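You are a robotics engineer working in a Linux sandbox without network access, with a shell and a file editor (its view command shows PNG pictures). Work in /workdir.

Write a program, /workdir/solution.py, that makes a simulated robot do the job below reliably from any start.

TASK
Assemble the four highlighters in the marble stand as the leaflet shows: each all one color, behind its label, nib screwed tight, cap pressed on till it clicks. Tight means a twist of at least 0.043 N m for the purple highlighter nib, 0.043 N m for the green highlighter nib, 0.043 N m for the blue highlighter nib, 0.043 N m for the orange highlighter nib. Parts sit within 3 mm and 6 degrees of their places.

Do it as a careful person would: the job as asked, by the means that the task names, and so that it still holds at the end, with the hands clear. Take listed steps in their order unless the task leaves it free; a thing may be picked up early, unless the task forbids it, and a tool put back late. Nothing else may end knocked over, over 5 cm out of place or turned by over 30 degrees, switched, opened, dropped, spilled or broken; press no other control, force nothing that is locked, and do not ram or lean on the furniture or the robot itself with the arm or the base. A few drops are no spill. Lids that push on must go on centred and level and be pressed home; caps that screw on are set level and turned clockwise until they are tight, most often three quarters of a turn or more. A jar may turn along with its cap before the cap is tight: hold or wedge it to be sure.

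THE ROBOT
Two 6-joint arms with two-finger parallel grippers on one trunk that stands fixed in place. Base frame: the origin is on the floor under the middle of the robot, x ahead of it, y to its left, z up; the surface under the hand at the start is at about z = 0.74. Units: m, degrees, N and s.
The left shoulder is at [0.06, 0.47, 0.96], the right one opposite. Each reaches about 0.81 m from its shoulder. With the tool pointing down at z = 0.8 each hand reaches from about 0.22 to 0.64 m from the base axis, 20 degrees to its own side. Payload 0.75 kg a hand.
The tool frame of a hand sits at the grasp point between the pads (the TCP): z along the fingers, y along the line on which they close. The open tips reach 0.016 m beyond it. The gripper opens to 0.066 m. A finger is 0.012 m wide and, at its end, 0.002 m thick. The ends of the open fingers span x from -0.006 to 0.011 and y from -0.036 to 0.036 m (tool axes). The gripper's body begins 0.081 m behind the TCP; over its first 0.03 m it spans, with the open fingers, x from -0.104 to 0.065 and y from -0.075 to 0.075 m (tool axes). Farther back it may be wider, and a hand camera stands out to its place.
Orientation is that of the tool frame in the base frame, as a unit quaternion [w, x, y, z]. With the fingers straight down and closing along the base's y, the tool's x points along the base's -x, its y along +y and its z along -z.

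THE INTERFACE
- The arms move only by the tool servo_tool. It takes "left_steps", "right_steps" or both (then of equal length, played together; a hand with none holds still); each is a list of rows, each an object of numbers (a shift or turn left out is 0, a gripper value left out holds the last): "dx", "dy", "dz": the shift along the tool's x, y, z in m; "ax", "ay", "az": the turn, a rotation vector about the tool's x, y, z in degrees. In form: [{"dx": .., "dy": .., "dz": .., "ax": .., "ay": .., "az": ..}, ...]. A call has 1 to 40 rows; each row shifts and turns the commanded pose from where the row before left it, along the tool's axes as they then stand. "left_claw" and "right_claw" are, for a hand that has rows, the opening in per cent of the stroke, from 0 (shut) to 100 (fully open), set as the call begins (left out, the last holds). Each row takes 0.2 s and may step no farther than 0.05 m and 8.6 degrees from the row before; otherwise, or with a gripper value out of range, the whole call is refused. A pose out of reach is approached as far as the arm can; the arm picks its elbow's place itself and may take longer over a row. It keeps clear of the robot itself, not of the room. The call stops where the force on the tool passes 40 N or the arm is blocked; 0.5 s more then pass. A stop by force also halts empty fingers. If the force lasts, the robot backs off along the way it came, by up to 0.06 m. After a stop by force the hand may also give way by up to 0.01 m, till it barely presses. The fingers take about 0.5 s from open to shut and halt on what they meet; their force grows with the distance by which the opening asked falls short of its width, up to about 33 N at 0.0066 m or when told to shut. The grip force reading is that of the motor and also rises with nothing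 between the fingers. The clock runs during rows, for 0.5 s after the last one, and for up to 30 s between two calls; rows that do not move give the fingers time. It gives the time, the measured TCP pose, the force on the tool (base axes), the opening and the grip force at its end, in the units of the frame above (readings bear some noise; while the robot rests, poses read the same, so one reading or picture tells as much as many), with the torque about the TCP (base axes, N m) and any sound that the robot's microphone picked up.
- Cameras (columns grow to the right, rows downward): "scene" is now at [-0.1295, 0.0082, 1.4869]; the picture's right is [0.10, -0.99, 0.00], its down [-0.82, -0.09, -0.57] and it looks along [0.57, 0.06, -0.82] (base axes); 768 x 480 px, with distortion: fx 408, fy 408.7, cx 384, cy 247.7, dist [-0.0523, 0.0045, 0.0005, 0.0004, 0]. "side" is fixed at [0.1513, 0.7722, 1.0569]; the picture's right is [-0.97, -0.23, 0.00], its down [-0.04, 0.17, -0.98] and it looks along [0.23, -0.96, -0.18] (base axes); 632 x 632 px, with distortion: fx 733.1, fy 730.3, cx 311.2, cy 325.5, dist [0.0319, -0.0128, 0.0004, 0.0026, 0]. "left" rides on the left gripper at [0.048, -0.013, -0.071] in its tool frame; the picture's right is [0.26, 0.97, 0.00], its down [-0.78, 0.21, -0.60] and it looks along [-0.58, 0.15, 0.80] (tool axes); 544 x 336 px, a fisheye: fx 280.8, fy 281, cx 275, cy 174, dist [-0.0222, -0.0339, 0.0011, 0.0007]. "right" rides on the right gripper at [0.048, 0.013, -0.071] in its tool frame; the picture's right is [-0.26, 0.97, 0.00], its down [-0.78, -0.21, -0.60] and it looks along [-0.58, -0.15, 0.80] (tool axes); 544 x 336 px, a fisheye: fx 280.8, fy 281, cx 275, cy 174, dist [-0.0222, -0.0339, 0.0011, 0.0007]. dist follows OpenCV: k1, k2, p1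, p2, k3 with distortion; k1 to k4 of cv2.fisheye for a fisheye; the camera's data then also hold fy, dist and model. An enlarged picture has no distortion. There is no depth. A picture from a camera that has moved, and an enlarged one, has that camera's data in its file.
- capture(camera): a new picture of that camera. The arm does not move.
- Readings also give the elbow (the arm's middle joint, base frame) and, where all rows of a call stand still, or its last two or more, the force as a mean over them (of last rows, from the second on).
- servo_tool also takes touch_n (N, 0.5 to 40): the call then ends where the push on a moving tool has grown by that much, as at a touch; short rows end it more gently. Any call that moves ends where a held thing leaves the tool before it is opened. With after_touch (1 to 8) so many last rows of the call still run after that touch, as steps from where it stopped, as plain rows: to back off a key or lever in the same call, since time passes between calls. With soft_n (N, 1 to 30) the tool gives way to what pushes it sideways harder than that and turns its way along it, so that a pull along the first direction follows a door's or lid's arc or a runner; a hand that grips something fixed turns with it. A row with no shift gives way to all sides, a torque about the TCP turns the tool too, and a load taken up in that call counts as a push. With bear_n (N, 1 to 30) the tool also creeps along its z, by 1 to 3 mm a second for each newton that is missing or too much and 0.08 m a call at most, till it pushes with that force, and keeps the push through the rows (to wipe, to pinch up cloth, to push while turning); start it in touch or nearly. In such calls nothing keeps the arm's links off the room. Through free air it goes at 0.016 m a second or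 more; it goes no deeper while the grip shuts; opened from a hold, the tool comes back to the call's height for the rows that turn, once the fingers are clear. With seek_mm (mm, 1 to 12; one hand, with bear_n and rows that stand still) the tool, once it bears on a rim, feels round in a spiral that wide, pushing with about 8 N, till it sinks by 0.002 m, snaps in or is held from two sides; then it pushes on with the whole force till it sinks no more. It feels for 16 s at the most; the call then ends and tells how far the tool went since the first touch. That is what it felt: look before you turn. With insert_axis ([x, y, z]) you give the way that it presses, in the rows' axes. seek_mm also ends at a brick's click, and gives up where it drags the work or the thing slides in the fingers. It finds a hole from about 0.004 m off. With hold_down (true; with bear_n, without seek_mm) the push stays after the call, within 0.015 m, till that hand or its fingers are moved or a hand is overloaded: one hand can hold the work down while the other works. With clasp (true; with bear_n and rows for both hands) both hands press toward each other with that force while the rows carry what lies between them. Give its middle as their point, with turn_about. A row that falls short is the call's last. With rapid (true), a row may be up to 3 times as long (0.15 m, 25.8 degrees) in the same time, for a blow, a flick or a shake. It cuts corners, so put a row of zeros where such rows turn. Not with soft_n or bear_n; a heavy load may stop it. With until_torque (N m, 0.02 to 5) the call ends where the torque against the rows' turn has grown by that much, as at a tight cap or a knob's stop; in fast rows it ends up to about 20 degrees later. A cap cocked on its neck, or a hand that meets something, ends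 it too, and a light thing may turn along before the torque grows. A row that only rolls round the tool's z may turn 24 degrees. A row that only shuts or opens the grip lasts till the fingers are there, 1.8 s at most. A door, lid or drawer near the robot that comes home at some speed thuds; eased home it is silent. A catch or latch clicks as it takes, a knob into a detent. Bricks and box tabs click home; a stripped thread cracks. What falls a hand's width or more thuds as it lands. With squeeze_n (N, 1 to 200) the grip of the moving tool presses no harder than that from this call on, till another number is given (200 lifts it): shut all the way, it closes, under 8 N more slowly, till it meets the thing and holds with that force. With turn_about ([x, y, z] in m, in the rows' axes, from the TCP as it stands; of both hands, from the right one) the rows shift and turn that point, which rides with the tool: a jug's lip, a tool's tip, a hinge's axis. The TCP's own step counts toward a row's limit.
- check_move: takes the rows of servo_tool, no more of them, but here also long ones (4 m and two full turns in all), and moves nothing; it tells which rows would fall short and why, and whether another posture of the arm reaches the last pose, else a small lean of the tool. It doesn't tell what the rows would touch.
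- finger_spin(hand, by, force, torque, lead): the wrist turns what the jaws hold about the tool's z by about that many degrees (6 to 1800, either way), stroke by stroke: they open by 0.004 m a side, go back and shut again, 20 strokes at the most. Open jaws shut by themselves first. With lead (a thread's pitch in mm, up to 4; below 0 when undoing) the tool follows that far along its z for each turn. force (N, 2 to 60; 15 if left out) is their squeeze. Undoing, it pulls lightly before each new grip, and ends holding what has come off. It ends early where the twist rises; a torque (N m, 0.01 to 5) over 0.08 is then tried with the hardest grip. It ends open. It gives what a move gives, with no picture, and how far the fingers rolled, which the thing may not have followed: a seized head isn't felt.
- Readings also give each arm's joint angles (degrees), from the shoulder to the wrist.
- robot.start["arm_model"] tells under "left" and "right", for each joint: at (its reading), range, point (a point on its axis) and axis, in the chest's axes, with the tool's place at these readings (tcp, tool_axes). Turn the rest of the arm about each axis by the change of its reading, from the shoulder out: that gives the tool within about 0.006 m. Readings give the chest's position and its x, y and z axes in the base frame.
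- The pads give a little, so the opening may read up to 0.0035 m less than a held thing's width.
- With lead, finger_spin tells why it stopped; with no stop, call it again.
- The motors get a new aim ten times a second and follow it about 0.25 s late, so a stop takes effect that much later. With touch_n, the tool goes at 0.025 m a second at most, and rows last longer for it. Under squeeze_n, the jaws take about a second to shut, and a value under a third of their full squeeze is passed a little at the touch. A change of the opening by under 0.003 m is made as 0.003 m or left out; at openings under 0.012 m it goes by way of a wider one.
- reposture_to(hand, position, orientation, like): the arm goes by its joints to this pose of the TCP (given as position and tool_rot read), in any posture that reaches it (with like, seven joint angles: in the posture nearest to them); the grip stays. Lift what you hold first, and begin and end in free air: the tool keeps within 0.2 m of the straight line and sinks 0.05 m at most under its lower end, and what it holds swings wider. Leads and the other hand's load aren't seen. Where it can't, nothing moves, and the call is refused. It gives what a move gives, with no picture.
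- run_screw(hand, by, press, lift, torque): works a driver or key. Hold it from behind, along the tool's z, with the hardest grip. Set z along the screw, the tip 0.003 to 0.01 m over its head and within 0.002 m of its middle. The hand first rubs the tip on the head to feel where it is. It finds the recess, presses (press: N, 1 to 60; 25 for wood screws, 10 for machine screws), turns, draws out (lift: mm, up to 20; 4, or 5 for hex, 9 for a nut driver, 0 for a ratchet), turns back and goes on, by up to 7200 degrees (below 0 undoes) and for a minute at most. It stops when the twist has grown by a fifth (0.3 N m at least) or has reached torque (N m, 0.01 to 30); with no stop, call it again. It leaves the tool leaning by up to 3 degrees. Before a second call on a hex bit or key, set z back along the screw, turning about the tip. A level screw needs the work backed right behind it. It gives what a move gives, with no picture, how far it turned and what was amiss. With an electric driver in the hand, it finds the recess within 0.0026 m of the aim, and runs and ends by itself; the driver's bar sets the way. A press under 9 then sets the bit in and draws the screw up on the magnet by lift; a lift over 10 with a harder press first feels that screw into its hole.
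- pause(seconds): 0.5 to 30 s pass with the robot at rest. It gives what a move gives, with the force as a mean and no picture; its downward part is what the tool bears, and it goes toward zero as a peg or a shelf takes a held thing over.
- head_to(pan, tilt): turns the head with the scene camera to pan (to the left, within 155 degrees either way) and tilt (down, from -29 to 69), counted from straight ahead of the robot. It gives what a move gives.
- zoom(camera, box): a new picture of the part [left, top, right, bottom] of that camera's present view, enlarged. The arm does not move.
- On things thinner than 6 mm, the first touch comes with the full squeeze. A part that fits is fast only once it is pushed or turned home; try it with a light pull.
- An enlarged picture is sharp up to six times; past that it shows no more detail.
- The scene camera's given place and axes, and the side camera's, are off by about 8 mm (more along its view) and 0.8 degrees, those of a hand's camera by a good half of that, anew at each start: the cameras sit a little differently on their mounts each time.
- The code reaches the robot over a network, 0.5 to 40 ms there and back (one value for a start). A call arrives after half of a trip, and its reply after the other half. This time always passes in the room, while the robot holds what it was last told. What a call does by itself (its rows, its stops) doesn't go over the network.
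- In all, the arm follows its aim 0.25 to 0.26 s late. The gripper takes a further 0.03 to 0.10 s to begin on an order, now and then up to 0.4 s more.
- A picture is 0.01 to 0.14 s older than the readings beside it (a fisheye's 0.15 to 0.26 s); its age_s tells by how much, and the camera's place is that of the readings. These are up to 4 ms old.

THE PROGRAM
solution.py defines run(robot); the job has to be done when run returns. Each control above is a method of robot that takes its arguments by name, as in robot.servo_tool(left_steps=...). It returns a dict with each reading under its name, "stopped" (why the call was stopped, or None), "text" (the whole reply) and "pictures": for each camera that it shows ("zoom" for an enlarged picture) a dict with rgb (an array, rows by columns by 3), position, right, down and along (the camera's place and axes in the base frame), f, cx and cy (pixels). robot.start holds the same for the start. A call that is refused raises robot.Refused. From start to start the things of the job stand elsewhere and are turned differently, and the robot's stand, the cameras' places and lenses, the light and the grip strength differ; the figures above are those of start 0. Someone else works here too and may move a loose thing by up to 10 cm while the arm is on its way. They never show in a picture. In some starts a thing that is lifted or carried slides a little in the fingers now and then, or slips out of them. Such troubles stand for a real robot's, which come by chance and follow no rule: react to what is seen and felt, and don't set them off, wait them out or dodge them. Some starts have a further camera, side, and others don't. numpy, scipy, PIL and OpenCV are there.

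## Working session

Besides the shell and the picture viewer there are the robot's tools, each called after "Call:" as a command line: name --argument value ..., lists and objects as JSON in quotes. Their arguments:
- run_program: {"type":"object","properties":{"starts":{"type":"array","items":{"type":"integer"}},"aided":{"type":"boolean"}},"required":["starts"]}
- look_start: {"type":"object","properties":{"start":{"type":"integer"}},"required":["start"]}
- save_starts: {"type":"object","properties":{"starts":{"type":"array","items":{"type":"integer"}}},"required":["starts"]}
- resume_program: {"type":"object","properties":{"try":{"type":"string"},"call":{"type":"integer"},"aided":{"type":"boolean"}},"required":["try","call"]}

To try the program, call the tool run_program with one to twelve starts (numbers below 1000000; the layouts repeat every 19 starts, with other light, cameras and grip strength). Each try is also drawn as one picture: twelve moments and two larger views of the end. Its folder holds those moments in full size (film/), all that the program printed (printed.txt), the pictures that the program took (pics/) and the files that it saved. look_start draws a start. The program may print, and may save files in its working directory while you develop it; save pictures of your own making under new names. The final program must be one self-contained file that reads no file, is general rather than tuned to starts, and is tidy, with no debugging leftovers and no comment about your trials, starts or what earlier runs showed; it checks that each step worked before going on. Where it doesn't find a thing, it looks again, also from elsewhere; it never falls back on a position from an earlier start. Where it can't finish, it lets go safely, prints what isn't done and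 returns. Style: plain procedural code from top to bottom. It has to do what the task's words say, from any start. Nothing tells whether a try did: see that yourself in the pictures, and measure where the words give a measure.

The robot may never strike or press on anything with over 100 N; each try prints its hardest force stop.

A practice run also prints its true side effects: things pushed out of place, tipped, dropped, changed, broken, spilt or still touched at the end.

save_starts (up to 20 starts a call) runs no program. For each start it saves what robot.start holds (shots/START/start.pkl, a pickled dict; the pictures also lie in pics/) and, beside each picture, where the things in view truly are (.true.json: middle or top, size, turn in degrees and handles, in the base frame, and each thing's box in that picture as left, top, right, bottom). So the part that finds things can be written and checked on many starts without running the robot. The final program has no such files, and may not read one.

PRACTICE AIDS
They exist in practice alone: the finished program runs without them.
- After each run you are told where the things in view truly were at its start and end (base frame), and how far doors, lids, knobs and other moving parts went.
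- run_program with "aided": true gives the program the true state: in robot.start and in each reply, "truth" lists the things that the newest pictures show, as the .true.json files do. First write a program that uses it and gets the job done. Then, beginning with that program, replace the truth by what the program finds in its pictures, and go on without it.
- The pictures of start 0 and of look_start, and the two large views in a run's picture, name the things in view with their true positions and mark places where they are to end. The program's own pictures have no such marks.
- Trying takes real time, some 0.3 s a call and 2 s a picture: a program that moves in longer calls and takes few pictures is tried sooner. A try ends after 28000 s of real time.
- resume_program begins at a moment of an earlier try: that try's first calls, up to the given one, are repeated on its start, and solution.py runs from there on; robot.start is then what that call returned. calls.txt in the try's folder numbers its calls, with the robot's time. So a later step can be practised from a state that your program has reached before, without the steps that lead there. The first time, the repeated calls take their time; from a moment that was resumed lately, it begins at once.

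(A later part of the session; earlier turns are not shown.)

```bash
cd /workdir; cat src/10_core.py src/20_move.py
```

```text
from types import SimpleNamespace

import cv2
import numpy as np
from scipy.ndimage import binary_dilation, binary_fill_holes, binary_opening, distance_transform_edt, gaussian_filter1d, label
from scipy.optimize import least_squares
from scipy.spatial.transform import Rotation

MM = 0.001
UP = np.array([0.0, 0.0, 1.0])
HANDS = ("left", "right")
OTHER = {"left": "right", "right": "left"}
SIDE = {"left": 1.0, "right": -1.0}

S = SimpleNamespace()  # all that the program knows about the robot and the table


class Part:
    """A barrel, cartridge, nib or cap. Its pose is that of its lower end, and None while it is held or lost."""

    def __init__(self, kind, colour, pose=None, **more):
        self.kind, self.colour, self.pose = kind, colour, pose
        self.placed = self.done = self.either_way = self.clicked = False
        self.attempts = self.failed = self.turned = 0
        vars(self).update(more)

    def __str__(self):
        return f"the {self.colour} {self.kind}"


class Trouble(Exception):
    """A step did not work out; the caller looks again and retries."""


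# ---------------------------------------------------------------- geometry

def unit(v):
    return v / np.maximum(np.linalg.norm(v, axis=-1, keepdims=True), 1e-12)


def wrap(degrees):
    return (degrees + 180.0) % 360.0 - 180.0


def shift(*xyz):
    xyz = np.asarray(xyz[0] if len(xyz) == 1 else xyz, float)
    pose = np.tile(np.eye(4), xyz.shape[:-1] + (1, 1))
    pose[..., :3, 3] = xyz
    return pose


def raised(pose, height):
    return shift(0, 0, height) @ pose


def turn(axis, degrees):
    angle = np.radians(np.asarray(degrees, float))
    i, j = {"x": (1, 2), "y": (2, 0), "z": (0, 1)}[axis]
    pose = np.tile(np.eye(4), angle.shape + (1, 1))
    pose[..., i, i] = pose[..., j, j] = np.cos(angle)
    pose[..., j, i] = np.sin(angle)
    pose[..., i, j] = -np.sin(angle)
    return pose


def twist(six):
    """The pose made of a shift in m and a rotation vector in radians."""
    pose = shift(six[:3])
    pose[:3, :3] = cv2.Rodrigues(np.array(six[3:6], float))[0]
    return pose


def untwist(pose):
    return np.r_[pose[:3, 3], Rotation.from_matrix(pose[:3, :3]).as_rotvec()]


def inv(pose):
    return np.linalg.inv(pose)


def apply(pose, points):
    return np.asarray(points) @ np.swapaxes(pose[..., :3, :3], -1, -2) + (pose[:3, 3] if pose.ndim == 2 else pose[..., None, :3, 3])


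def heading(v):
    return np.degrees(np.arctan2(v[..., 1], v[..., 0]))


def angle_between(a, b):
    return np.degrees(np.arccos(np.clip((unit(a) * unit(b)).sum(-1), -1, 1)))


def pointing(azimuth, tilt):
    """Tool orientation: fingers down, then swung out by tilt toward the azimuth, closing level."""
    return turn("z", azimuth) @ turn("y", 180.0 - np.asarray(tilt, float))


def blend(a, b, share):
    step = untwist(inv(a) @ b)
    return a @ twist(step * share)


# ---------------------------------------------------------------- the arms

SHOULDER = {hand: np.array([0.06, 0.47 * SIDE[hand], 0.96]) for hand in HANDS}
JOINT_SIGN = {"left": np.array([-1, 1, 1, -1, 1, -1.0]), "right": np.ones(6)}
UPPER_ARM = np.array([0.05955, 0.0, 0.3])
FOREARM = 0.3
WRIST_TO_TCP = 0.1997
JOINT_LOW = np.array([-170, -95, 36, -150, 14, -165.0])
JOINT_HIGH = np.array([170, 67, 165, 150, 120, 165.0])
STROKE = 0.0661


def elbow_pose(hand, q):
    return shift(SHOULDER[hand]) @ turn("z", q[..., 0]) @ turn("y", q[..., 1]) @ shift(UPPER_ARM)


def forward(hand, q):
    wrist = elbow_pose(hand, q) @ turn("y", q[..., 2]) @ shift(0, 0, FOREARM)
    return wrist @ turn("z", q[..., 3]) @ turn("y", q[..., 4]) @ turn("z", q[..., 5]) @ shift(0, 0, WRIST_TO_TCP)


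def inverse(hand, pose):
    wrist = pose[..., :3, 3] - WRIST_TO_TCP * pose[..., :3, 2] - SHOULDER[hand]
    upper = np.linalg.norm(UPPER_ARM)
    crook = np.arctan2(UPPER_ARM[0], UPPER_ARM[2])
    bend = np.arccos(np.clip(((wrist ** 2).sum(-1) - upper ** 2 - FOREARM ** 2) / (2 * upper * FOREARM), -1, 1))
    lean = np.arctan2(np.hypot(wrist[..., 0], wrist[..., 1]), wrist[..., 2])
    lean = lean - np.arctan2(FOREARM * np.sin(bend), upper + FOREARM * np.cos(bend))
    rest = turn("y", -np.degrees(lean + bend)) @ turn("z", -heading(wrist)) @ pose
    return np.degrees(np.stack([np.radians(heading(wrist)), lean - crook, bend + crook,
                                np.arctan2(rest[..., 1, 2], rest[..., 0, 2]),
                                np.arccos(np.clip(rest[..., 2, 2], -1, 1)),
                                np.arctan2(rest[..., 2, 1], -rest[..., 2, 0])], -1))


def slack(hand, pose):
    """Degrees left to the nearest joint limit, stretched elbow or straight wrist; below 0 is out of reach."""
    q = inverse(hand, pose) - S.offset[hand]
    return np.minimum(q - JOINT_LOW, JOINT_HIGH - q).min(-1)


def read_pose(hand):
    w, x, y, z = S.reading[hand + "_tool_rot"]
    pose = shift(S.reading[hand + "_position"])
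    pose[:3, :3] = Rotation.from_quat([x, y, z, w]).as_matrix()
    return pose


def read_joints(hand):
    """The joint readings, sharpened with the finer readings of the elbow and the tool."""
    q = np.delete(S.reading[hand + "_joint angles"], 2) * JOINT_SIGN[hand]
    tried = q + np.vstack([np.zeros(6), 0.01 * np.eye(6)])
    tool = forward(hand, tried) - read_pose(hand)
    elbow = elbow_pose(hand, tried)[:, :3, 3] - S.reading[hand + "_elbow"]
    miss = np.c_[tool[:, :3, 3] / 1e-4, elbow / 1e-4, tool[:, :3, :3].reshape(7, 9) / 0.0015, (tried - q) / 0.04]
    return q - np.linalg.lstsq((miss[1:] - miss[0]).T / 0.01, miss[0], rcond=None)[0]


def tool(hand):
    """Where the tool truly is."""
    return forward(hand, read_joints(hand) + S.offset[hand])


def opening(hand):
    return S.reading[hand + "_width"]


def call(name, **arguments):
    try:
        reply = getattr(S.robot, name)(**arguments)
    except S.robot.Refused as refusal:
        raise Trouble(f"{name} was refused: {refusal}")
    if "left_position" in reply:
        S.reading = reply
        S.heard += str(reply.get("heard") or "")
    return reply


# ---------------------------------------------------------------- moving

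# Weight and friction hold each joint back from its command: by about LAG degrees, while it turns
# down (first row) or up (second row) in angle, plus LAG_PER_REACH for each metre that the arm is stretched out.
LAG = np.array([[-0.13, -0.5, -0.62, -0.1, -0.25, -0.1], [0.13, -0.33, 0.0, 0.25, 0.05, 0.1]])
LAG_PER_REACH = np.array([[0, -3.2, 0, 0, 0, 0], [0, 0, 0, 0, 0, 0]])


def usual_lag(hand, q, way=0.0):
    """way is -1 or 1 for each joint that turns down or up in angle, and 0 for one at ease."""
    down, up = LAG + LAG_PER_REACH * np.linalg.norm(forward(hand, q)[:2, 3] - SHOULDER[hand][:2])
    return (up + down + way * (up - down)) / 2


def send(commands, **options):
    """Plays commanded poses, one a row, for one hand or both."""
    count = max(len(poses) for poses in commands.values())
    for first in range(0, count, 40):
        steps = {}
        for hand, poses in commands.items():
            rows = steps[hand + "_steps"] = []
            for i in range(first, min(first + 40, count)):
                step = untwist(inv(S.command[hand]) @ poses[min(i, len(poses) - 1)])
                row = np.r_[step[:3].round(4), np.degrees(step[3:]).round(2)]  # the robot takes shifts to 0.1 mm
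                rows.append(dict(zip(("dx", "dy", "dz", "ax", "ay", "az"), row.tolist())))
                S.command[hand] = S.command[hand] @ twist(np.r_[row[:3], np.radians(row[3:])])
        reply = call("servo_tool", **steps, **options)
        short = "out of reach" in reply["text"]
        if reply["stopped"] or short:
            for hand in commands:
                take_over(hand)
            raise Trouble(reply["stopped"] or "a pose was out of reach")
    return reply


def take_over(hand):
    """Sets the commanded pose, which a stop leaves unknown, to where the arm is."""
    pose = forward(hand, read_joints(hand) + usual_lag(hand, read_joints(hand)))
    x, y, z, w = Rotation.from_matrix(pose[:3, :3]).as_quat().tolist()
    call("reposture_to", hand=hand, position=pose[:3, 3].tolist(), orientation=[w, x, y, z], like=list(S.reading[hand + "_joint angles"]))
    S.command[hand], S.way[hand] = pose, np.zeros(6)


def commands_for(hand, joints, trust=1.0):
    """Commanded poses that take the arm through these true joint angles. Near by, it goes on lagging as it does now."""
    at = start = read_joints(hand)
    unusual, aims = trust * (inverse(hand, S.command[hand]) - at - usual_lag(hand, at, S.way[hand])), []
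    for q in np.asarray(joints) - S.offset[hand]:
        S.way[hand] = np.where(abs(q - at) > 0.03, np.sign(q - at), S.way[hand])
        at = np.where(abs(q - at) > 0.03, q, at)
        unusual = unusual * np.exp(-(abs(q - start).max() / 40) ** 4)
        aims.append(q + usual_lag(hand, q, S.way[hand]) + unusual)
    poses, last = [], S.command[hand]
    for pose in forward(hand, np.array(aims)):
        step = untwist(inv(last) @ pose)
        parts = int(max(np.linalg.norm(step[:3]) / 0.048, np.degrees(np.linalg.norm(step[3:])) / 8.3)) + 1
        poses += [blend(last, pose, (i + 1) / parts) for i in range(parts)]
        last = pose
    return poses


def joint_line(hand, start, end):
    a, b = inverse(hand, start), inverse(hand, end)
    fine = forward(hand, np.linspace(a, b, 21))
    length = np.linalg.norm(np.diff(fine[:, :3, 3], axis=0), axis=1).max() * 20
    swing = angle_between(np.swapaxes(fine[1:, :3, :3], 1, 2), np.swapaxes(fine[:-1, :3, :3], 1, 2)).max() * 20
    count = int(max(length / 0.04, swing / 7.2, abs(b - a).max() / 9)) + 1
    return a + (b - a) * np.r_[np.arange(1, count) / count, 1 - 0.3 / count, 1][:, None]


def straight_line(hand, start, end, step):
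    move = untwist(inv(start) @ end)
    count = int(max(np.linalg.norm(move[:3]) / step, np.degrees(np.linalg.norm(move[3:])) / 5)) + 1
    return inverse(hand, np.array([blend(start, end, (i + 1) / count) for i in range(count)]))


def swing_to(goals):
    """Takes one hand or both to poses through free air, joint by joint."""
    commands = {hand: commands_for(hand, joint_line(hand, tool(hand), pose)) for hand, pose in goals.items()}
    return send({hand: poses + poses[-1:] * 2 for hand, poses in commands.items()})


def glide(hand, pose, step=0.008, still=0, **options):
    poses = commands_for(hand, straight_line(hand, tool(hand), pose, step), trust=pose[2, 3] < tool(hand)[2, 3])
    return send({hand: poses + poses[-1:] * still}, **options)


def missing(hand, pose, point):
    return apply(pose, point) - apply(tool(hand), point)


def nudge(hand, pose, point, **options):
    """One small step that brings a point of the tool to where it lies at this pose, sparing the joints as far as it can."""
    q = read_joints(hand) + S.offset[hand]
    tried = forward(hand, q + np.vstack([np.zeros(6), 0.01 * np.eye(6)]))
    miss = np.c_[(apply(tried, [point])[:, 0] - apply(pose, point)) / (0.2 * MM), (tried - pose)[:, :3, :3].reshape(7, 9) / 0.014]
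    step = np.linalg.lstsq(np.r_[(miss[1:] - miss[0]).T / 0.01, 2 * np.eye(6)], np.r_[miss[0], np.zeros(6)], rcond=None)[0]
    send({hand: commands_for(hand, [q - step])}, **options)


def sink_to(hand, pose, point, tolerance=MM, tries=3):
    """Comes straight down to a pose in ever shorter steps, which keeps the shoulder's friction on one side."""
    height = np.inf
    for _ in range(12):
        miss = missing(hand, pose, point)
        before, height = height, -miss[2]
        if height < 1.2 * MM or height > before - 0.3 * MM:
            tries -= 1
            if height < 1.2 * MM and np.linalg.norm(miss[:2]) < tolerance or tries < 0:
                break
        if height > 0.016:
            glide(hand, raised(pose, 0.008), 0.012)
        else:
            nudge(hand, raised(pose, min(max(height - 5 * MM, height / 3 - MM, 0), height - 0.3 * MM)), point)
    return missing(hand, pose, point)


def claw(hand, width):
    return {hand + "_claw": float(np.clip(100 * width / STROKE, 0, 100))}


def set_jaws(hand, width, **options):
    return send({hand: [S.command[hand]]}, **claw(hand, width), **options)


def park_pose(hand):
    return shift(0.30, 0.44 * SIDE[hand], 1.02) @ pointing(-8 * SIDE[hand], 0)


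def begin(robot):
    S.robot, S.reading, S.heard = robot, robot.start, ""
    S.offset = {hand: np.zeros(6) for hand in HANDS}
    S.mount = {hand: np.eye(4) for hand in HANDS}
    S.command, S.way = {}, {}
    S.held = {hand: None for hand in HANDS}
    S.lens = {name: robot.start["pictures"][name] for name in HANDS + ("scene",)}
    S.seat = {hand: inv(read_pose(hand)) @ camera_pose(S.lens[hand]) for hand in HANDS}
    S.scene_error, S.stand = np.eye(4), None
    S.parts = {(kind, colour): Part(kind, colour) for kind in KINDS for colour in HUES}
    S.fixtures = np.full(ROOM_SHAPE, ROOMY, np.float32)
    for hand in HANDS:
        take_over(hand)
```

```bash
cd /workdir; cat src/30_cam.py src/40_cal.py src/50_parts.py
```

```text
# ---------------------------------------------------------------- pictures

HUES = {"purple": 270.0, "green": 130.0, "blue": 208.0, "orange": 26.0}
PALEST = {"purple": 0.15, "green": 0.32, "blue": 0.28, "orange": 0.32}


def camera_pose(picture):
    pose = shift(picture["position"])
    pose[:3, :3] = Rotation.from_matrix(np.array([picture["right"], picture["down"], picture["along"]]).T).as_matrix()
    return pose


def true_camera(view):
    if view.camera == "scene":
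        return view.given @ S.scene_error
    return forward(view.camera, view.joints + S.offset[view.camera]) @ inv(forward(view.camera, view.joints)) @ view.given @ S.mount[view.camera]


def camera_now(camera):
    if camera == "scene":
        return camera_pose(S.lens["scene"]) @ S.scene_error
    return tool(camera) @ S.seat[camera] @ S.mount[camera]


def raw_pixels(camera, points):
    """Where points show in the camera's plain, distorted picture."""
    lens = S.lens[camera]
    local = apply(inv(camera_now(camera)), points)
    off_axis = np.arctan2(np.linalg.norm(local[:, :2], axis=1), local[:, 2])
    radius = off_axis if lens.get("model") == "fisheye" else np.tan(np.minimum(off_axis, 1.0))
    k = lens.get("dist", (0, 0))
    bent = np.minimum(radius, 1.2)
    radius = radius * (1 + k[0] * bent ** 2 + k[1] * bent ** 4)
    return unit(local[:, :2]) * radius[:, None] * lens["f"] + [lens["cx"], lens["cy"]]


def look(camera, points, margin=10):
    """An enlarged picture that holds the points."""
    height, width = S.lens[camera]["rgb"].shape[:2]
    pixels = raw_pixels(camera, np.asarray(points))
    middle = (pixels.min(0) + pixels.max(0)) / 2
    half = np.maximum(np.ptp(pixels, axis=0) / 2 + margin, np.array([width, height]) / 12)
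    low = np.clip(middle - half, 0, [width - 24, height - 24])
    high = np.clip(middle + half, low + 24, [width, height])
    picture = call("zoom", camera=camera, box=[int(v) for v in (*low, *high)])["pictures"]["zoom"]
    view = SimpleNamespace(camera=camera, given=camera_pose(picture), f=picture["f"], maps={},
                           centre=np.array([picture["cx"], picture["cy"]]), rgb=np.asarray(picture["rgb"], np.float32),
                           joints=read_joints(camera) if camera in HANDS else None)
    view.pose = true_camera(view)
    if camera in HANDS:
        view.tool, view.opening = view.pose @ inv(S.seat[camera] @ S.mount[camera]), opening(camera)
    return view


def project(view, points, pose=None):
    local = apply(inv(view.pose if pose is None else pose), points)
    return local[..., :2] / np.maximum(local[..., 2:], 0.005) * view.f + view.centre


def on_level(view, pixels, height):
    rays = np.c_[(pixels - view.centre) / view.f, np.ones(len(pixels))] @ view.pose[:3, :3].T
    return view.pose[:3, 3] + rays * ((height - view.pose[2, 3]) / np.minimum(rays[:, 2:], -1e-6))


def likeness(view, colour):
    """For each pixel, from 0 to 1, how well it fits one of the four colours, black or white."""
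    if colour not in view.maps:
        if "hsv" not in view.maps:
            view.maps["hsv"] = cv2.cvtColor(cv2.GaussianBlur(view.rgb, (0, 0), 0.8) / 255, cv2.COLOR_RGB2HSV)
        hue, saturation, value = np.moveaxis(view.maps["hsv"], -1, 0)
        if colour == "black":
            match = np.clip((0.30 - value) / 0.12, 0, 1) * np.clip((0.075 - saturation * value) / 0.04, 0, 1)
        elif colour == "white":
            match = np.clip((value - 0.3) / 0.15, 0, 1) * np.clip((0.3 - saturation) / 0.12, 0, 1)
        else:
            match = np.clip((30 - abs(wrap(hue - HUES[colour]))) / 12, 0, 1) * np.clip((saturation - PALEST[colour]) / 0.2, 0, 1)
            match *= np.clip(saturation * value / 0.08 - 0.5, 0, 1)
        view.maps[colour] = match.astype(np.float32)
    return view.maps[colour]


def sample(image, pixels):
    pixels = np.asarray(pixels, np.float32)
    flat = pixels.reshape(-1, pixels.shape[-2], 2)
    values = cv2.remap(image, flat, None, cv2.INTER_LINEAR, borderMode=cv2.BORDER_REPLICATE)
    return values.reshape(pixels.shape[:-1] + image.shape[2:])


def in_picture(view, pixels, margin=4):
    return ((pixels > margin) & (pixels < np.array(view.rgb.shape[1::-1]) - 1 - margin)).all(-1)


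def find_edges(view, colour, pixels, normals, reach):
    """Along each normal, the sharp edge where the colour ends, and whether there is one."""
    offsets = np.arange(-reach - 5, reach + 5.01, 0.5)
    lines = pixels[:, None] + normals[:, None] * offsets[:, None]
    match = gaussian_filter1d(sample(likeness(view, colour), lines), 2, axis=1)
    slope = np.linalg.norm(gaussian_filter1d(sample(view.rgb, lines) ** 2, 1.5, axis=1, order=1), axis=2)
    before, top, after = slope[:, 9:-11], slope[:, 10:-10], slope[:, 11:-9]
    drop = match[:, 4:-16] - match[:, 16:-4]
    score = drop * top ** 0.35 * ((top >= before) & (top > after)) * (1 - 0.3 * (offsets[10:-10] / reach) ** 2)
    best = np.arange(len(pixels)), score.argmax(1)
    between = 0.25 * (before - after)[best] / np.minimum(before - 2 * top + after, -1e-9)[best]
    found = pixels + normals * (offsets[10:-10][best[1]] + np.clip(between, -0.5, 0.5))[:, None]
    return found, (score[best] > 0) & (drop[best] > 0.25) & in_picture(view, found)


# ---------------------------------------------------------------- the stand, and calibrating on its labels

TABLE_Z = 0.74
STAND_SIZE = np.array([0.216, 0.080, 0.036])
SLOT_X = 0.052 * (np.arange(4) - 1.5)
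SOCKET_Y = 0.016
BAND_Y, BAND_HALF = -0.0102, np.array([0.022, 0.0072])
CORNERS = np.array([[-1, -1], [1, -1], [1, 1], [-1, 1.0]])


def band_points(slot, grow=0.0):
    """Points round the colour band of a label and their outward directions, in the frame of the stand's top."""
    across = [(t, s, 0, s) for t in np.linspace(-0.9, 0.9, 14) for s in (-1, 1)]
    ends = [(s, t, s, 0) for t in np.linspace(-0.7, 0.7, 6) for s in (-1, 1)]
    table = np.array(across + ends, float)
    flat = table[:, :2] * BAND_HALF + table[:, 2:] * grow + [SLOT_X[slot], BAND_Y]
    return np.c_[flat, np.zeros(len(flat))], np.c_[table[:, 2:], np.zeros(len(flat))]


def band_corners(stand):
    return apply(stand, [[x * 0.102, BAND_Y + y * 0.01, 0] for x, y in CORNERS])


def band_contrast(view, poses, slot, colour):
    inside, outside = (sample(likeness(view, colour), project(view, apply(poses, band_points(slot, grow)[0]))).mean(-1)
                       for grow in (-3 * MM, 3 * MM))
    return inside - outside


def find_stand(view):
    """The stand's rough pose and its labels' colours, from the row of four colour bands."""
    guesses = []
    for colour in HUES:
        for outline in cv2.findContours((likeness(view, colour) > 0.5).astype(np.uint8), cv2.RETR_EXTERNAL, cv2.CHAIN_APPROX_NONE)[0]:
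            flat = on_level(view, outline[:, 0].astype(float), TABLE_Z + STAND_SIZE[2])[:, :2] / MM
            middle, (a, b), angle = cv2.minAreaRect(flat.astype(np.float32))
            if 36 < max(a, b) < 52 and 9 < min(a, b) < 20:
                for yaw in angle + (90 if b > a else 0) + np.r_[-6:7:1.5, 174:187:1.5]:
                    band = shift(middle[0] * MM, middle[1] * MM, TABLE_Z + STAND_SIZE[2]) @ turn("z", yaw)
                    guesses += [band @ shift(-x, -BAND_Y, 0) for x in SLOT_X]
    if not guesses:
        raise Trouble("the stand's labels are not in view")
    guesses = np.array(guesses)
    contrast = np.array([[band_contrast(view, guesses, slot, colour) for colour in HUES] for slot in range(4)])
    marble = sample(likeness(view, "white"), project(view, apply(guesses, [[x, 0.034, 0] for x in np.linspace(-0.1, 0.1, 20)])))
    best = np.argmax(contrast.max(1).sum(0) + 0.5 * marble.mean(-1))
    colours = [list(HUES)[i] for i in contrast[:, :, best].argmax(1)]
    if len(set(colours)) < 4 or contrast[:, :, best].max(1).sum() < 2.2:
        raise Trouble("the stand's labels are not clear")
    return guesses[best], colours


def band_edges(view, stand, search):
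    """Finds the label edges in one picture, up to `search` degrees off; gives stand points, pixels and normals."""
    distance = np.linalg.norm(stand[:3, 3] - view.pose[:3, 3])
    steps = np.arange(-np.radians(search) * distance, np.radians(search) * distance, 2 * MM)
    across = unit(np.cross(stand[:3, 3] - view.pose[:3, 3], UP))
    axes = np.array([across, unit(np.cross(stand[:3, 3] - view.pose[:3, 3], across))])
    poses = shift(np.stack(np.meshgrid(steps, steps), -1).reshape(-1, 2) @ axes) @ stand
    stand = poses[np.argmax(sum(band_contrast(view, poses, slot, colour) for slot, colour in enumerate(S.labels)))]
    for reach in (14, 12, 8, 5, 3, 3):
        seen = []
        for slot, colour in enumerate(S.labels):
            points, outward = band_points(slot)
            pixels = project(view, apply(stand, points))
            along = unit(project(view, apply(stand, points + np.cross(UP, outward) * 1e-4)) - pixels)
            normals = along[:, ::-1] * [-1, 1]
            found, good = find_edges(view, colour, pixels, normals, reach)
            good &= sample(likeness(view, "white"), found + 3 * normals) > 0.5
            seen.append((points[good], found[good], normals[good]))
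        points, found, normals = (np.concatenate(column) for column in zip(*seen))
        if len(points) < 60:
            return None
        miss = lambda x: np.r_[((project(view, apply(stand @ twist(x), points)) - found) * normals).sum(1), x[3:] * reach * 2]
        fit = least_squares(miss, np.zeros(6), loss="soft_l1", f_scale=reach / 10, x_scale=[0.2] * 3 + [1] * 3, max_nfev=12)
        stand = stand @ twist(fit.x)
    good = abs(fit.fun[:-3]) < 0.6
    return (points[good], found[good], normals[good]) if good.sum() > 60 else None


def outlooks(hand, target):
    """Tool poses high over the table from which the hand's camera sees the target."""
    azimuth, tilt, roll, off_axis, distance = np.random.default_rng(1).uniform([-80, -10, -50, 8, 0.15], [80, 55, 50, 28, 0.30], (4000, 5)).T
    frames = pointing(heading(target - SHOULDER[hand]) + azimuth, tilt) @ turn("z", roll)
    sight = (frames @ turn("y", -off_axis))[:, :3, 2]
    tools = shift(target - sight * distance[:, None] - (frames @ S.seat[hand])[:, :3, 3]) @ frames
    lowest = apply(tools, [[0.07, 0, -0.07], [0, 0.04, 0.016], [0, -0.04, 0.016], [0, 0.08, -0.09], [0, -0.08, -0.09]])[..., 2].min(1)
    tools = tools[(slack(hand, tools) > 6) & (lowest > TABLE_Z + 0.13) & (tools[:, 0, 3] < S.stand[0, 3] + 0.02) & (tools[:, 0, 3] > 0.29)]
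    joints = inverse(hand, tools)
    return tools[(abs(joints[:, 3]) < 70) & (joints[:, 4] > 28) & (clearance(S.fixtures, hand, tools, STROKE) > 0.02)]


def viewing_poses(hand, count):
    """A tour of outlooks on the labels, with well-mixed joint angles."""
    tools = outlooks(hand, S.stand[:3, 3])
    joints = inverse(hand, tools) * [2, 2, 2, 1, 1, 0.7]
    chosen = [np.argmax(joints[:, 4])]
    while len(chosen) < count:
        chosen.append(np.argmax(np.linalg.norm(joints[:, None] - joints[chosen], axis=2).min(1)))
    tour = [chosen.pop(0)]
    while chosen:
        tour.append(chosen.pop(np.argmin(abs(joints[chosen] - joints[tour[-1]]).max(1))))
    return tools[tour]


def solve_calibration(sightings):
    """Joint offsets, camera seats and the stand's place that together explain all the label edges."""
    rough = S.stand
    spread = np.r_[np.tile(np.r_[0.5, 0.5, 0.5, 2, 2, 2, [4 * MM] * 3, [0.008] * 3], 2), [8 * MM] * 3, [0.014] * 3, 0.05, 0.05, 0.01, 0.1, [3e-4] * 3]

    def misses(x):
        x = x * spread
        for i, hand in enumerate(HANDS):
            S.offset[hand], S.mount[hand] = x[12 * i:12 * i + 6], twist(x[12 * i + 6:12 * i + 12])
        S.scene_error = twist(x[24:30])
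        S.stand = rough @ shift(x[30:33]) @ turn("z", np.degrees(x[33]))
        blur = dict(zip(S.lens, x[34:]))  # moves each edge toward its darker side
        return [((project(view, apply(S.stand, points), true_camera(view)) - found) * normals).sum(1) / view.f + blur[view.camera]
                for view, (points, found, normals) in sightings]

    weights = []
    for view, (points, found, normals) in sightings:
        local = apply(inv(view.pose) @ rough, points)
        jitter = np.array([((project(view, apply(twist(e), local), np.eye(4)) - project(view, local, np.eye(4))) * normals).sum(1) / view.f
                           for e in np.diag([0.25 * MM] * 3 + [0.001] * 3)]).T
        basis, sizes, _ = np.linalg.svd(jitter * (view.camera in HANDS) + jitter * 1e-3, full_matrices=False)
        weights.append(basis.T / np.hypot(sizes, 0.3 / view.f)[:, None])
    weighted = lambda x: np.concatenate([w @ m for w, m in zip(weights, misses(x))] + [x])
    fit = least_squares(weighted, np.zeros(len(spread)), max_nfev=15)
    fit = least_squares(weighted, fit.x, loss="soft_l1", f_scale=2.0, max_nfev=15)
    return np.linalg.norm(weighted(fit.x)[:6 * len(sightings)].reshape(-1, 6), axis=1)


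def table_corners():
    return np.array([[x, y, TABLE_Z + z] for x, z in ((0.23, 0), (0.68, 0.05)) for y in (-0.40, 0.42)])


def calibrate():
    swing_to({hand: park_pose(hand) for hand in HANDS})
    call("head_to", pan=0, tilt=50)
    S.lens["scene"] = call("capture", camera="scene")["pictures"]["scene"]
    S.stand, S.labels = find_stand(look("scene", table_corners()))
    view = look("scene", band_corners(S.stand))
    sightings = [(view, band_edges(view, S.stand, 0.5))]
    for hand in HANDS:
        for pose in viewing_poses(hand, 10):
            travel(hand, pose, floor=0.135)
            view = look(hand, band_corners(S.stand), margin=28)
            sightings.append((view, band_edges(view, S.stand, 7)))
        travel(hand, park_pose(hand), floor=0.135)
    sightings = [s for s in sightings if s[1]]
    misfit = solve_calibration(sightings)
    log("calibration", len(sightings), misfit.round(1), S.offset, untwist(S.stand))


# ---------------------------------------------------------------- shapes, and fitting them to pictures

# Convex pieces from the lower end up: paint (None for the part's colour), half length of the flat
# sides, and the profile as (half width, height), all in mm.
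SHAPES = {
    "barrel": [(None, 6.9, [(9.7, 0), (10.6, 0.4), (11, 1.3), (11, 76.7), (10.6, 77.6), (9.7, 78)]), (None, 0, [(6.6, 78), (6.6, 85.5), (6.2, 86)])],
    "cartridge": [("white", 0, [(3.3, 0), (4.5, 1.7), (4.5, 5.8)]), (None, 0, [(4.5, 5.8), (4.5, 68.2)]), ("white", 0, [(4.5, 68.2), (4.5, 72.3), (3.3, 74)])],
    "nib": [("black", 0, [(9.1, 0), (9.1, 18)]), (None, 0, [(9.1, 18), (9.1, 23.8), (4.2, 33)]), (None, 0, [(2.45, 33), (2.45, 37.8), (0.9, 41.5)])],
    "cap": [(None, 0, [(11.35, 0), (11.35, 46.6), (6, 47.8)])],
}
KINDS = tuple(SHAPES)
LENGTH = {kind: pieces[-1][2][-1][1] * MM for kind, pieces in SHAPES.items()}
RADIUS = {kind: max(r for piece in pieces for r, _ in piece[2]) * MM for kind, pieces in SHAPES.items()}
PAINTS = (*HUES, "black", "white")
FINGER = np.array([(16.5, -2.5, 8, 1.8), (0, -9.5, 10, 8.5), (-20, -18, 13, 17), (-35, -24, 17, 21), (-50, -29, 25, 22), (-72, -24, 19, 23)]) * MM


def piece_points(flat, profile, count=64):
    angles = (np.arange(count) + 0.5) * 2 * np.pi / count
    around = np.c_[np.cos(angles), np.sin(angles)]
    return np.vstack([np.c_[flat * np.sign(around) + (r - flat) * around, np.full(count, z)] for r, z in profile]) * MM


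MESHES = {kind: [piece_points(flat, profile) for _, flat, profile in pieces] for kind, pieces in SHAPES.items()}


def box_points(low, high):
    return np.array([[x, y, z] for x in (low[0], high[0]) for y in (low[1], high[1]) for z in (low[2], high[2])])


def part_box(kind, pose, grow=0.0):
    r = RADIUS[kind] + grow
    return apply(pose, box_points([-r, -r, -grow], [r, r, LENGTH[kind] + grow]))


def middle(kind, pose):
    return pose[..., :3, 3] + pose[..., :3, 2] * LENGTH[kind] / 2


def pieces_of(view, part, pose):
    """A part's pieces as (paint, points), the farthest from the camera first."""
    eye = apply(inv(pose), view.pose[:3, 3])[2]
    pieces = [(paint or part.colour, mesh) for (paint, _, _), mesh in zip(SHAPES[part.kind], MESHES[part.kind])]
    return sorted(pieces, key=lambda piece: -max(piece[1][0, 2] - eye, eye - piece[1][-1, 2]))


def fill(image, pixels, value, corner=(0, 0)):
    hull = cv2.convexHull(np.clip(pixels - corner, -8000, 8000).astype(np.float32))
    cv2.fillConvexPoly(image, np.round(hull * 8).astype(np.int32), value, shift=3)


def finger_mask(view):
    """The pixels where the camera's own fingers may hide something, or the thing that they hold."""
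    if "fingers" not in view.maps:
        mask = view.maps["fingers"] = np.zeros(view.rgb.shape[:2], np.uint8)
        for side in (-1, 1) if view.camera in HANDS else ():
            face = view.opening / 2
            rings = [box_points([x0 - MM, side * (face + 0.5 * MM + max(-0.1 * z, 0)), z], [x1 + MM, side * (face + thick + 2 * MM), z + MM])
                     for z, x0, x1, thick in FINGER[:5]]
            for a, b in zip(rings, rings[1:]):
                fill(mask, project(view, apply(view.tool, np.vstack([a, b]))), 1 if side * SIDE[view.camera] > 0 else 2)
    return view.maps["fingers"]


def reversed_pose(kind, pose):
    return pose @ shift(0, 0, LENGTH[kind]) @ turn("y", 180)


def is_upright(pose):
    return pose[2, 2] > 0.7


def level_frame(pose):
    return turn("z", heading(pose[:3, 2]))


def resting_spread(pose):
    """How far, in mm and degrees along and about the axes of its level frame, a resting part may be from a guess."""
    return (4, 4, 0.7, 0.5, 0.5, 12) if is_upright(pose) else (4, 4, 0.7, 0.1, 1, 10)


def others_than(*parts):
    return [part for part in S.parts.values() if part.pose is not None and part not in parts]


def in_sight(view, points):
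    """Whether neither the stand nor another fixed thing hides these points."""
    rays = points[:, None] + unit(view.pose[:3, 3] - points)[:, None] * np.linspace(0, 0.08, 21)[:, None]
    return distance_in(S.fixtures, rays).min(1) > 0


def outline(view, part, pose, others):
    """Points on the part's visible edges in a picture: for each paint, the points and the outward normals."""
    drawing = np.zeros(view.rgb.shape[:2], np.uint8)
    near = lambda thing: -np.linalg.norm((middle(thing[0].kind, thing[1]) - view.pose[:3, 3]) * [1, 1, 0.3])
    own = []
    for thing, at in sorted([(other, other.pose) for other in others if not (other.placed and other.kind == "cartridge")] + [(part, pose)], key=near):
        if apply(inv(view.pose), middle(thing.kind, at))[2] > 0.03:
            for paint, mesh in pieces_of(view, thing, at):
                pixels = project(view, apply(at, mesh))
                mark = PAINTS.index(paint) + (11 if thing is part else 1)
                fill(drawing, pixels, mark)
                if thing is part:
                    own.append((paint, mark, mesh, pixels))
    edges = []
    for paint, mark, mesh, pixels in own:
        loop = cv2.convexHull(pixels.astype(np.float32), returnPoints=False)[:, 0]
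        loop = np.r_[loop, loop[0]]
        run = np.r_[0, np.cumsum(np.linalg.norm(np.diff(pixels[loop], axis=0), axis=1))]
        at = np.linspace(0, run[-1], int(np.clip(run[-1] / 6, 24, 140)), endpoint=False)
        points = np.stack([np.interp(at, run, mesh[loop, i]) for i in range(3)], 1)
        normals = unit(np.diff(pixels[loop], axis=0)[np.searchsorted(run, at, "right") - 1])[:, ::-1] * [1, -1]
        spots = project(view, apply(pose, points))
        inside, outside = (np.clip(np.round(spots + step * normals).astype(int), 0, np.array(drawing.shape[::-1]) - 1) for step in (-2, 3))
        beside = drawing[outside[:, 1], outside[:, 0]] % 10
        seen = in_picture(view, spots) & (drawing[inside[:, 1], inside[:, 0]] == mark) & (beside != mark % 10) & in_sight(view, apply(pose, points))
        on_colour = beside == PAINTS.index(part.colour) + 1  # there the colour's end is the clearer edge
        edges += [(paint, points[seen & ~on_colour], normals[seen & ~on_colour]), (part.colour, points[seen & on_colour], -normals[seen & on_colour])]
    return edges


def fit_part(views, part, pose, frame, spread, others=(), held=False):
    """Moves a pose, as far as `spread` allows along and about the axes of `frame`, till the part's edges fit the pictures.

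    Gives the pose and the share of the visible edges that were found where they belong."""
    pivot = shift(middle(part.kind, pose)) @ frame
    spread = np.r_[np.array(spread[:3]) * MM, np.radians(spread[3:])]
    moved = lambda x: pivot @ twist(x[:6] * spread) @ inv(pivot) @ pose
    masks = [(finger_mask(view) > held).astype(np.float32) for view in views]
    scales = [view.f * MM / np.linalg.norm(pivot[:3, 3] - view.pose[:3, 3]) for view in views]
    x, share = np.zeros(7), 0.0  # the seventh is how much wider than it is the colour shows
    for reach in (4, 3, 2, 1.2, 0.6, 0.4):
        sights = []
        for view, mask, scale in zip(views, masks, scales):
            for paint, points, normals in outline(view, part, moved(x), others):
                if len(points):
                    pixels = project(view, apply(moved(x), points))
                    found, good = find_edges(view, paint, pixels, normals, max(round(reach * scale), 2))
                    clear = sample(mask, pixels) + sample(mask, found + 2 * normals) * good == 0
                    sights.append((view, points[clear], found[clear], normals[clear], good[clear], max(0.08 * scale, 0.4), paint in HUES))
        if sum(sight[4].sum() for sight in sights) < 20:
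            return moved(x), 0.0
        misses = lambda x: np.concatenate([((project(view, apply(moved(x), points)) - found) * normals).sum(1)[good] / noise + 2 * x[6] * coloured
                                           for view, points, found, normals, good, noise, coloured in sights])
        for _ in range(4):
            miss = misses(x)
            slopes = np.array([misses(x + step) - miss for step in 1e-4 * np.eye(7)]).T / 1e-4
            weights = 0.05 / (1 + (miss / (3 * reach)) ** 2) / max(reach, 1) ** 2
            x = x - np.linalg.solve(slopes.T * weights @ slopes + np.eye(7), slopes.T @ (weights * miss) + x)
        coloured = np.concatenate([np.full(sight[4].sum(), sight[6]) for sight in sights])
        share = (abs(misses(x)[coloured]) < 3.5).sum() / max(sum(len(sight[4]) for sight in sights if sight[6]), 30)
    return moved(x), share
```

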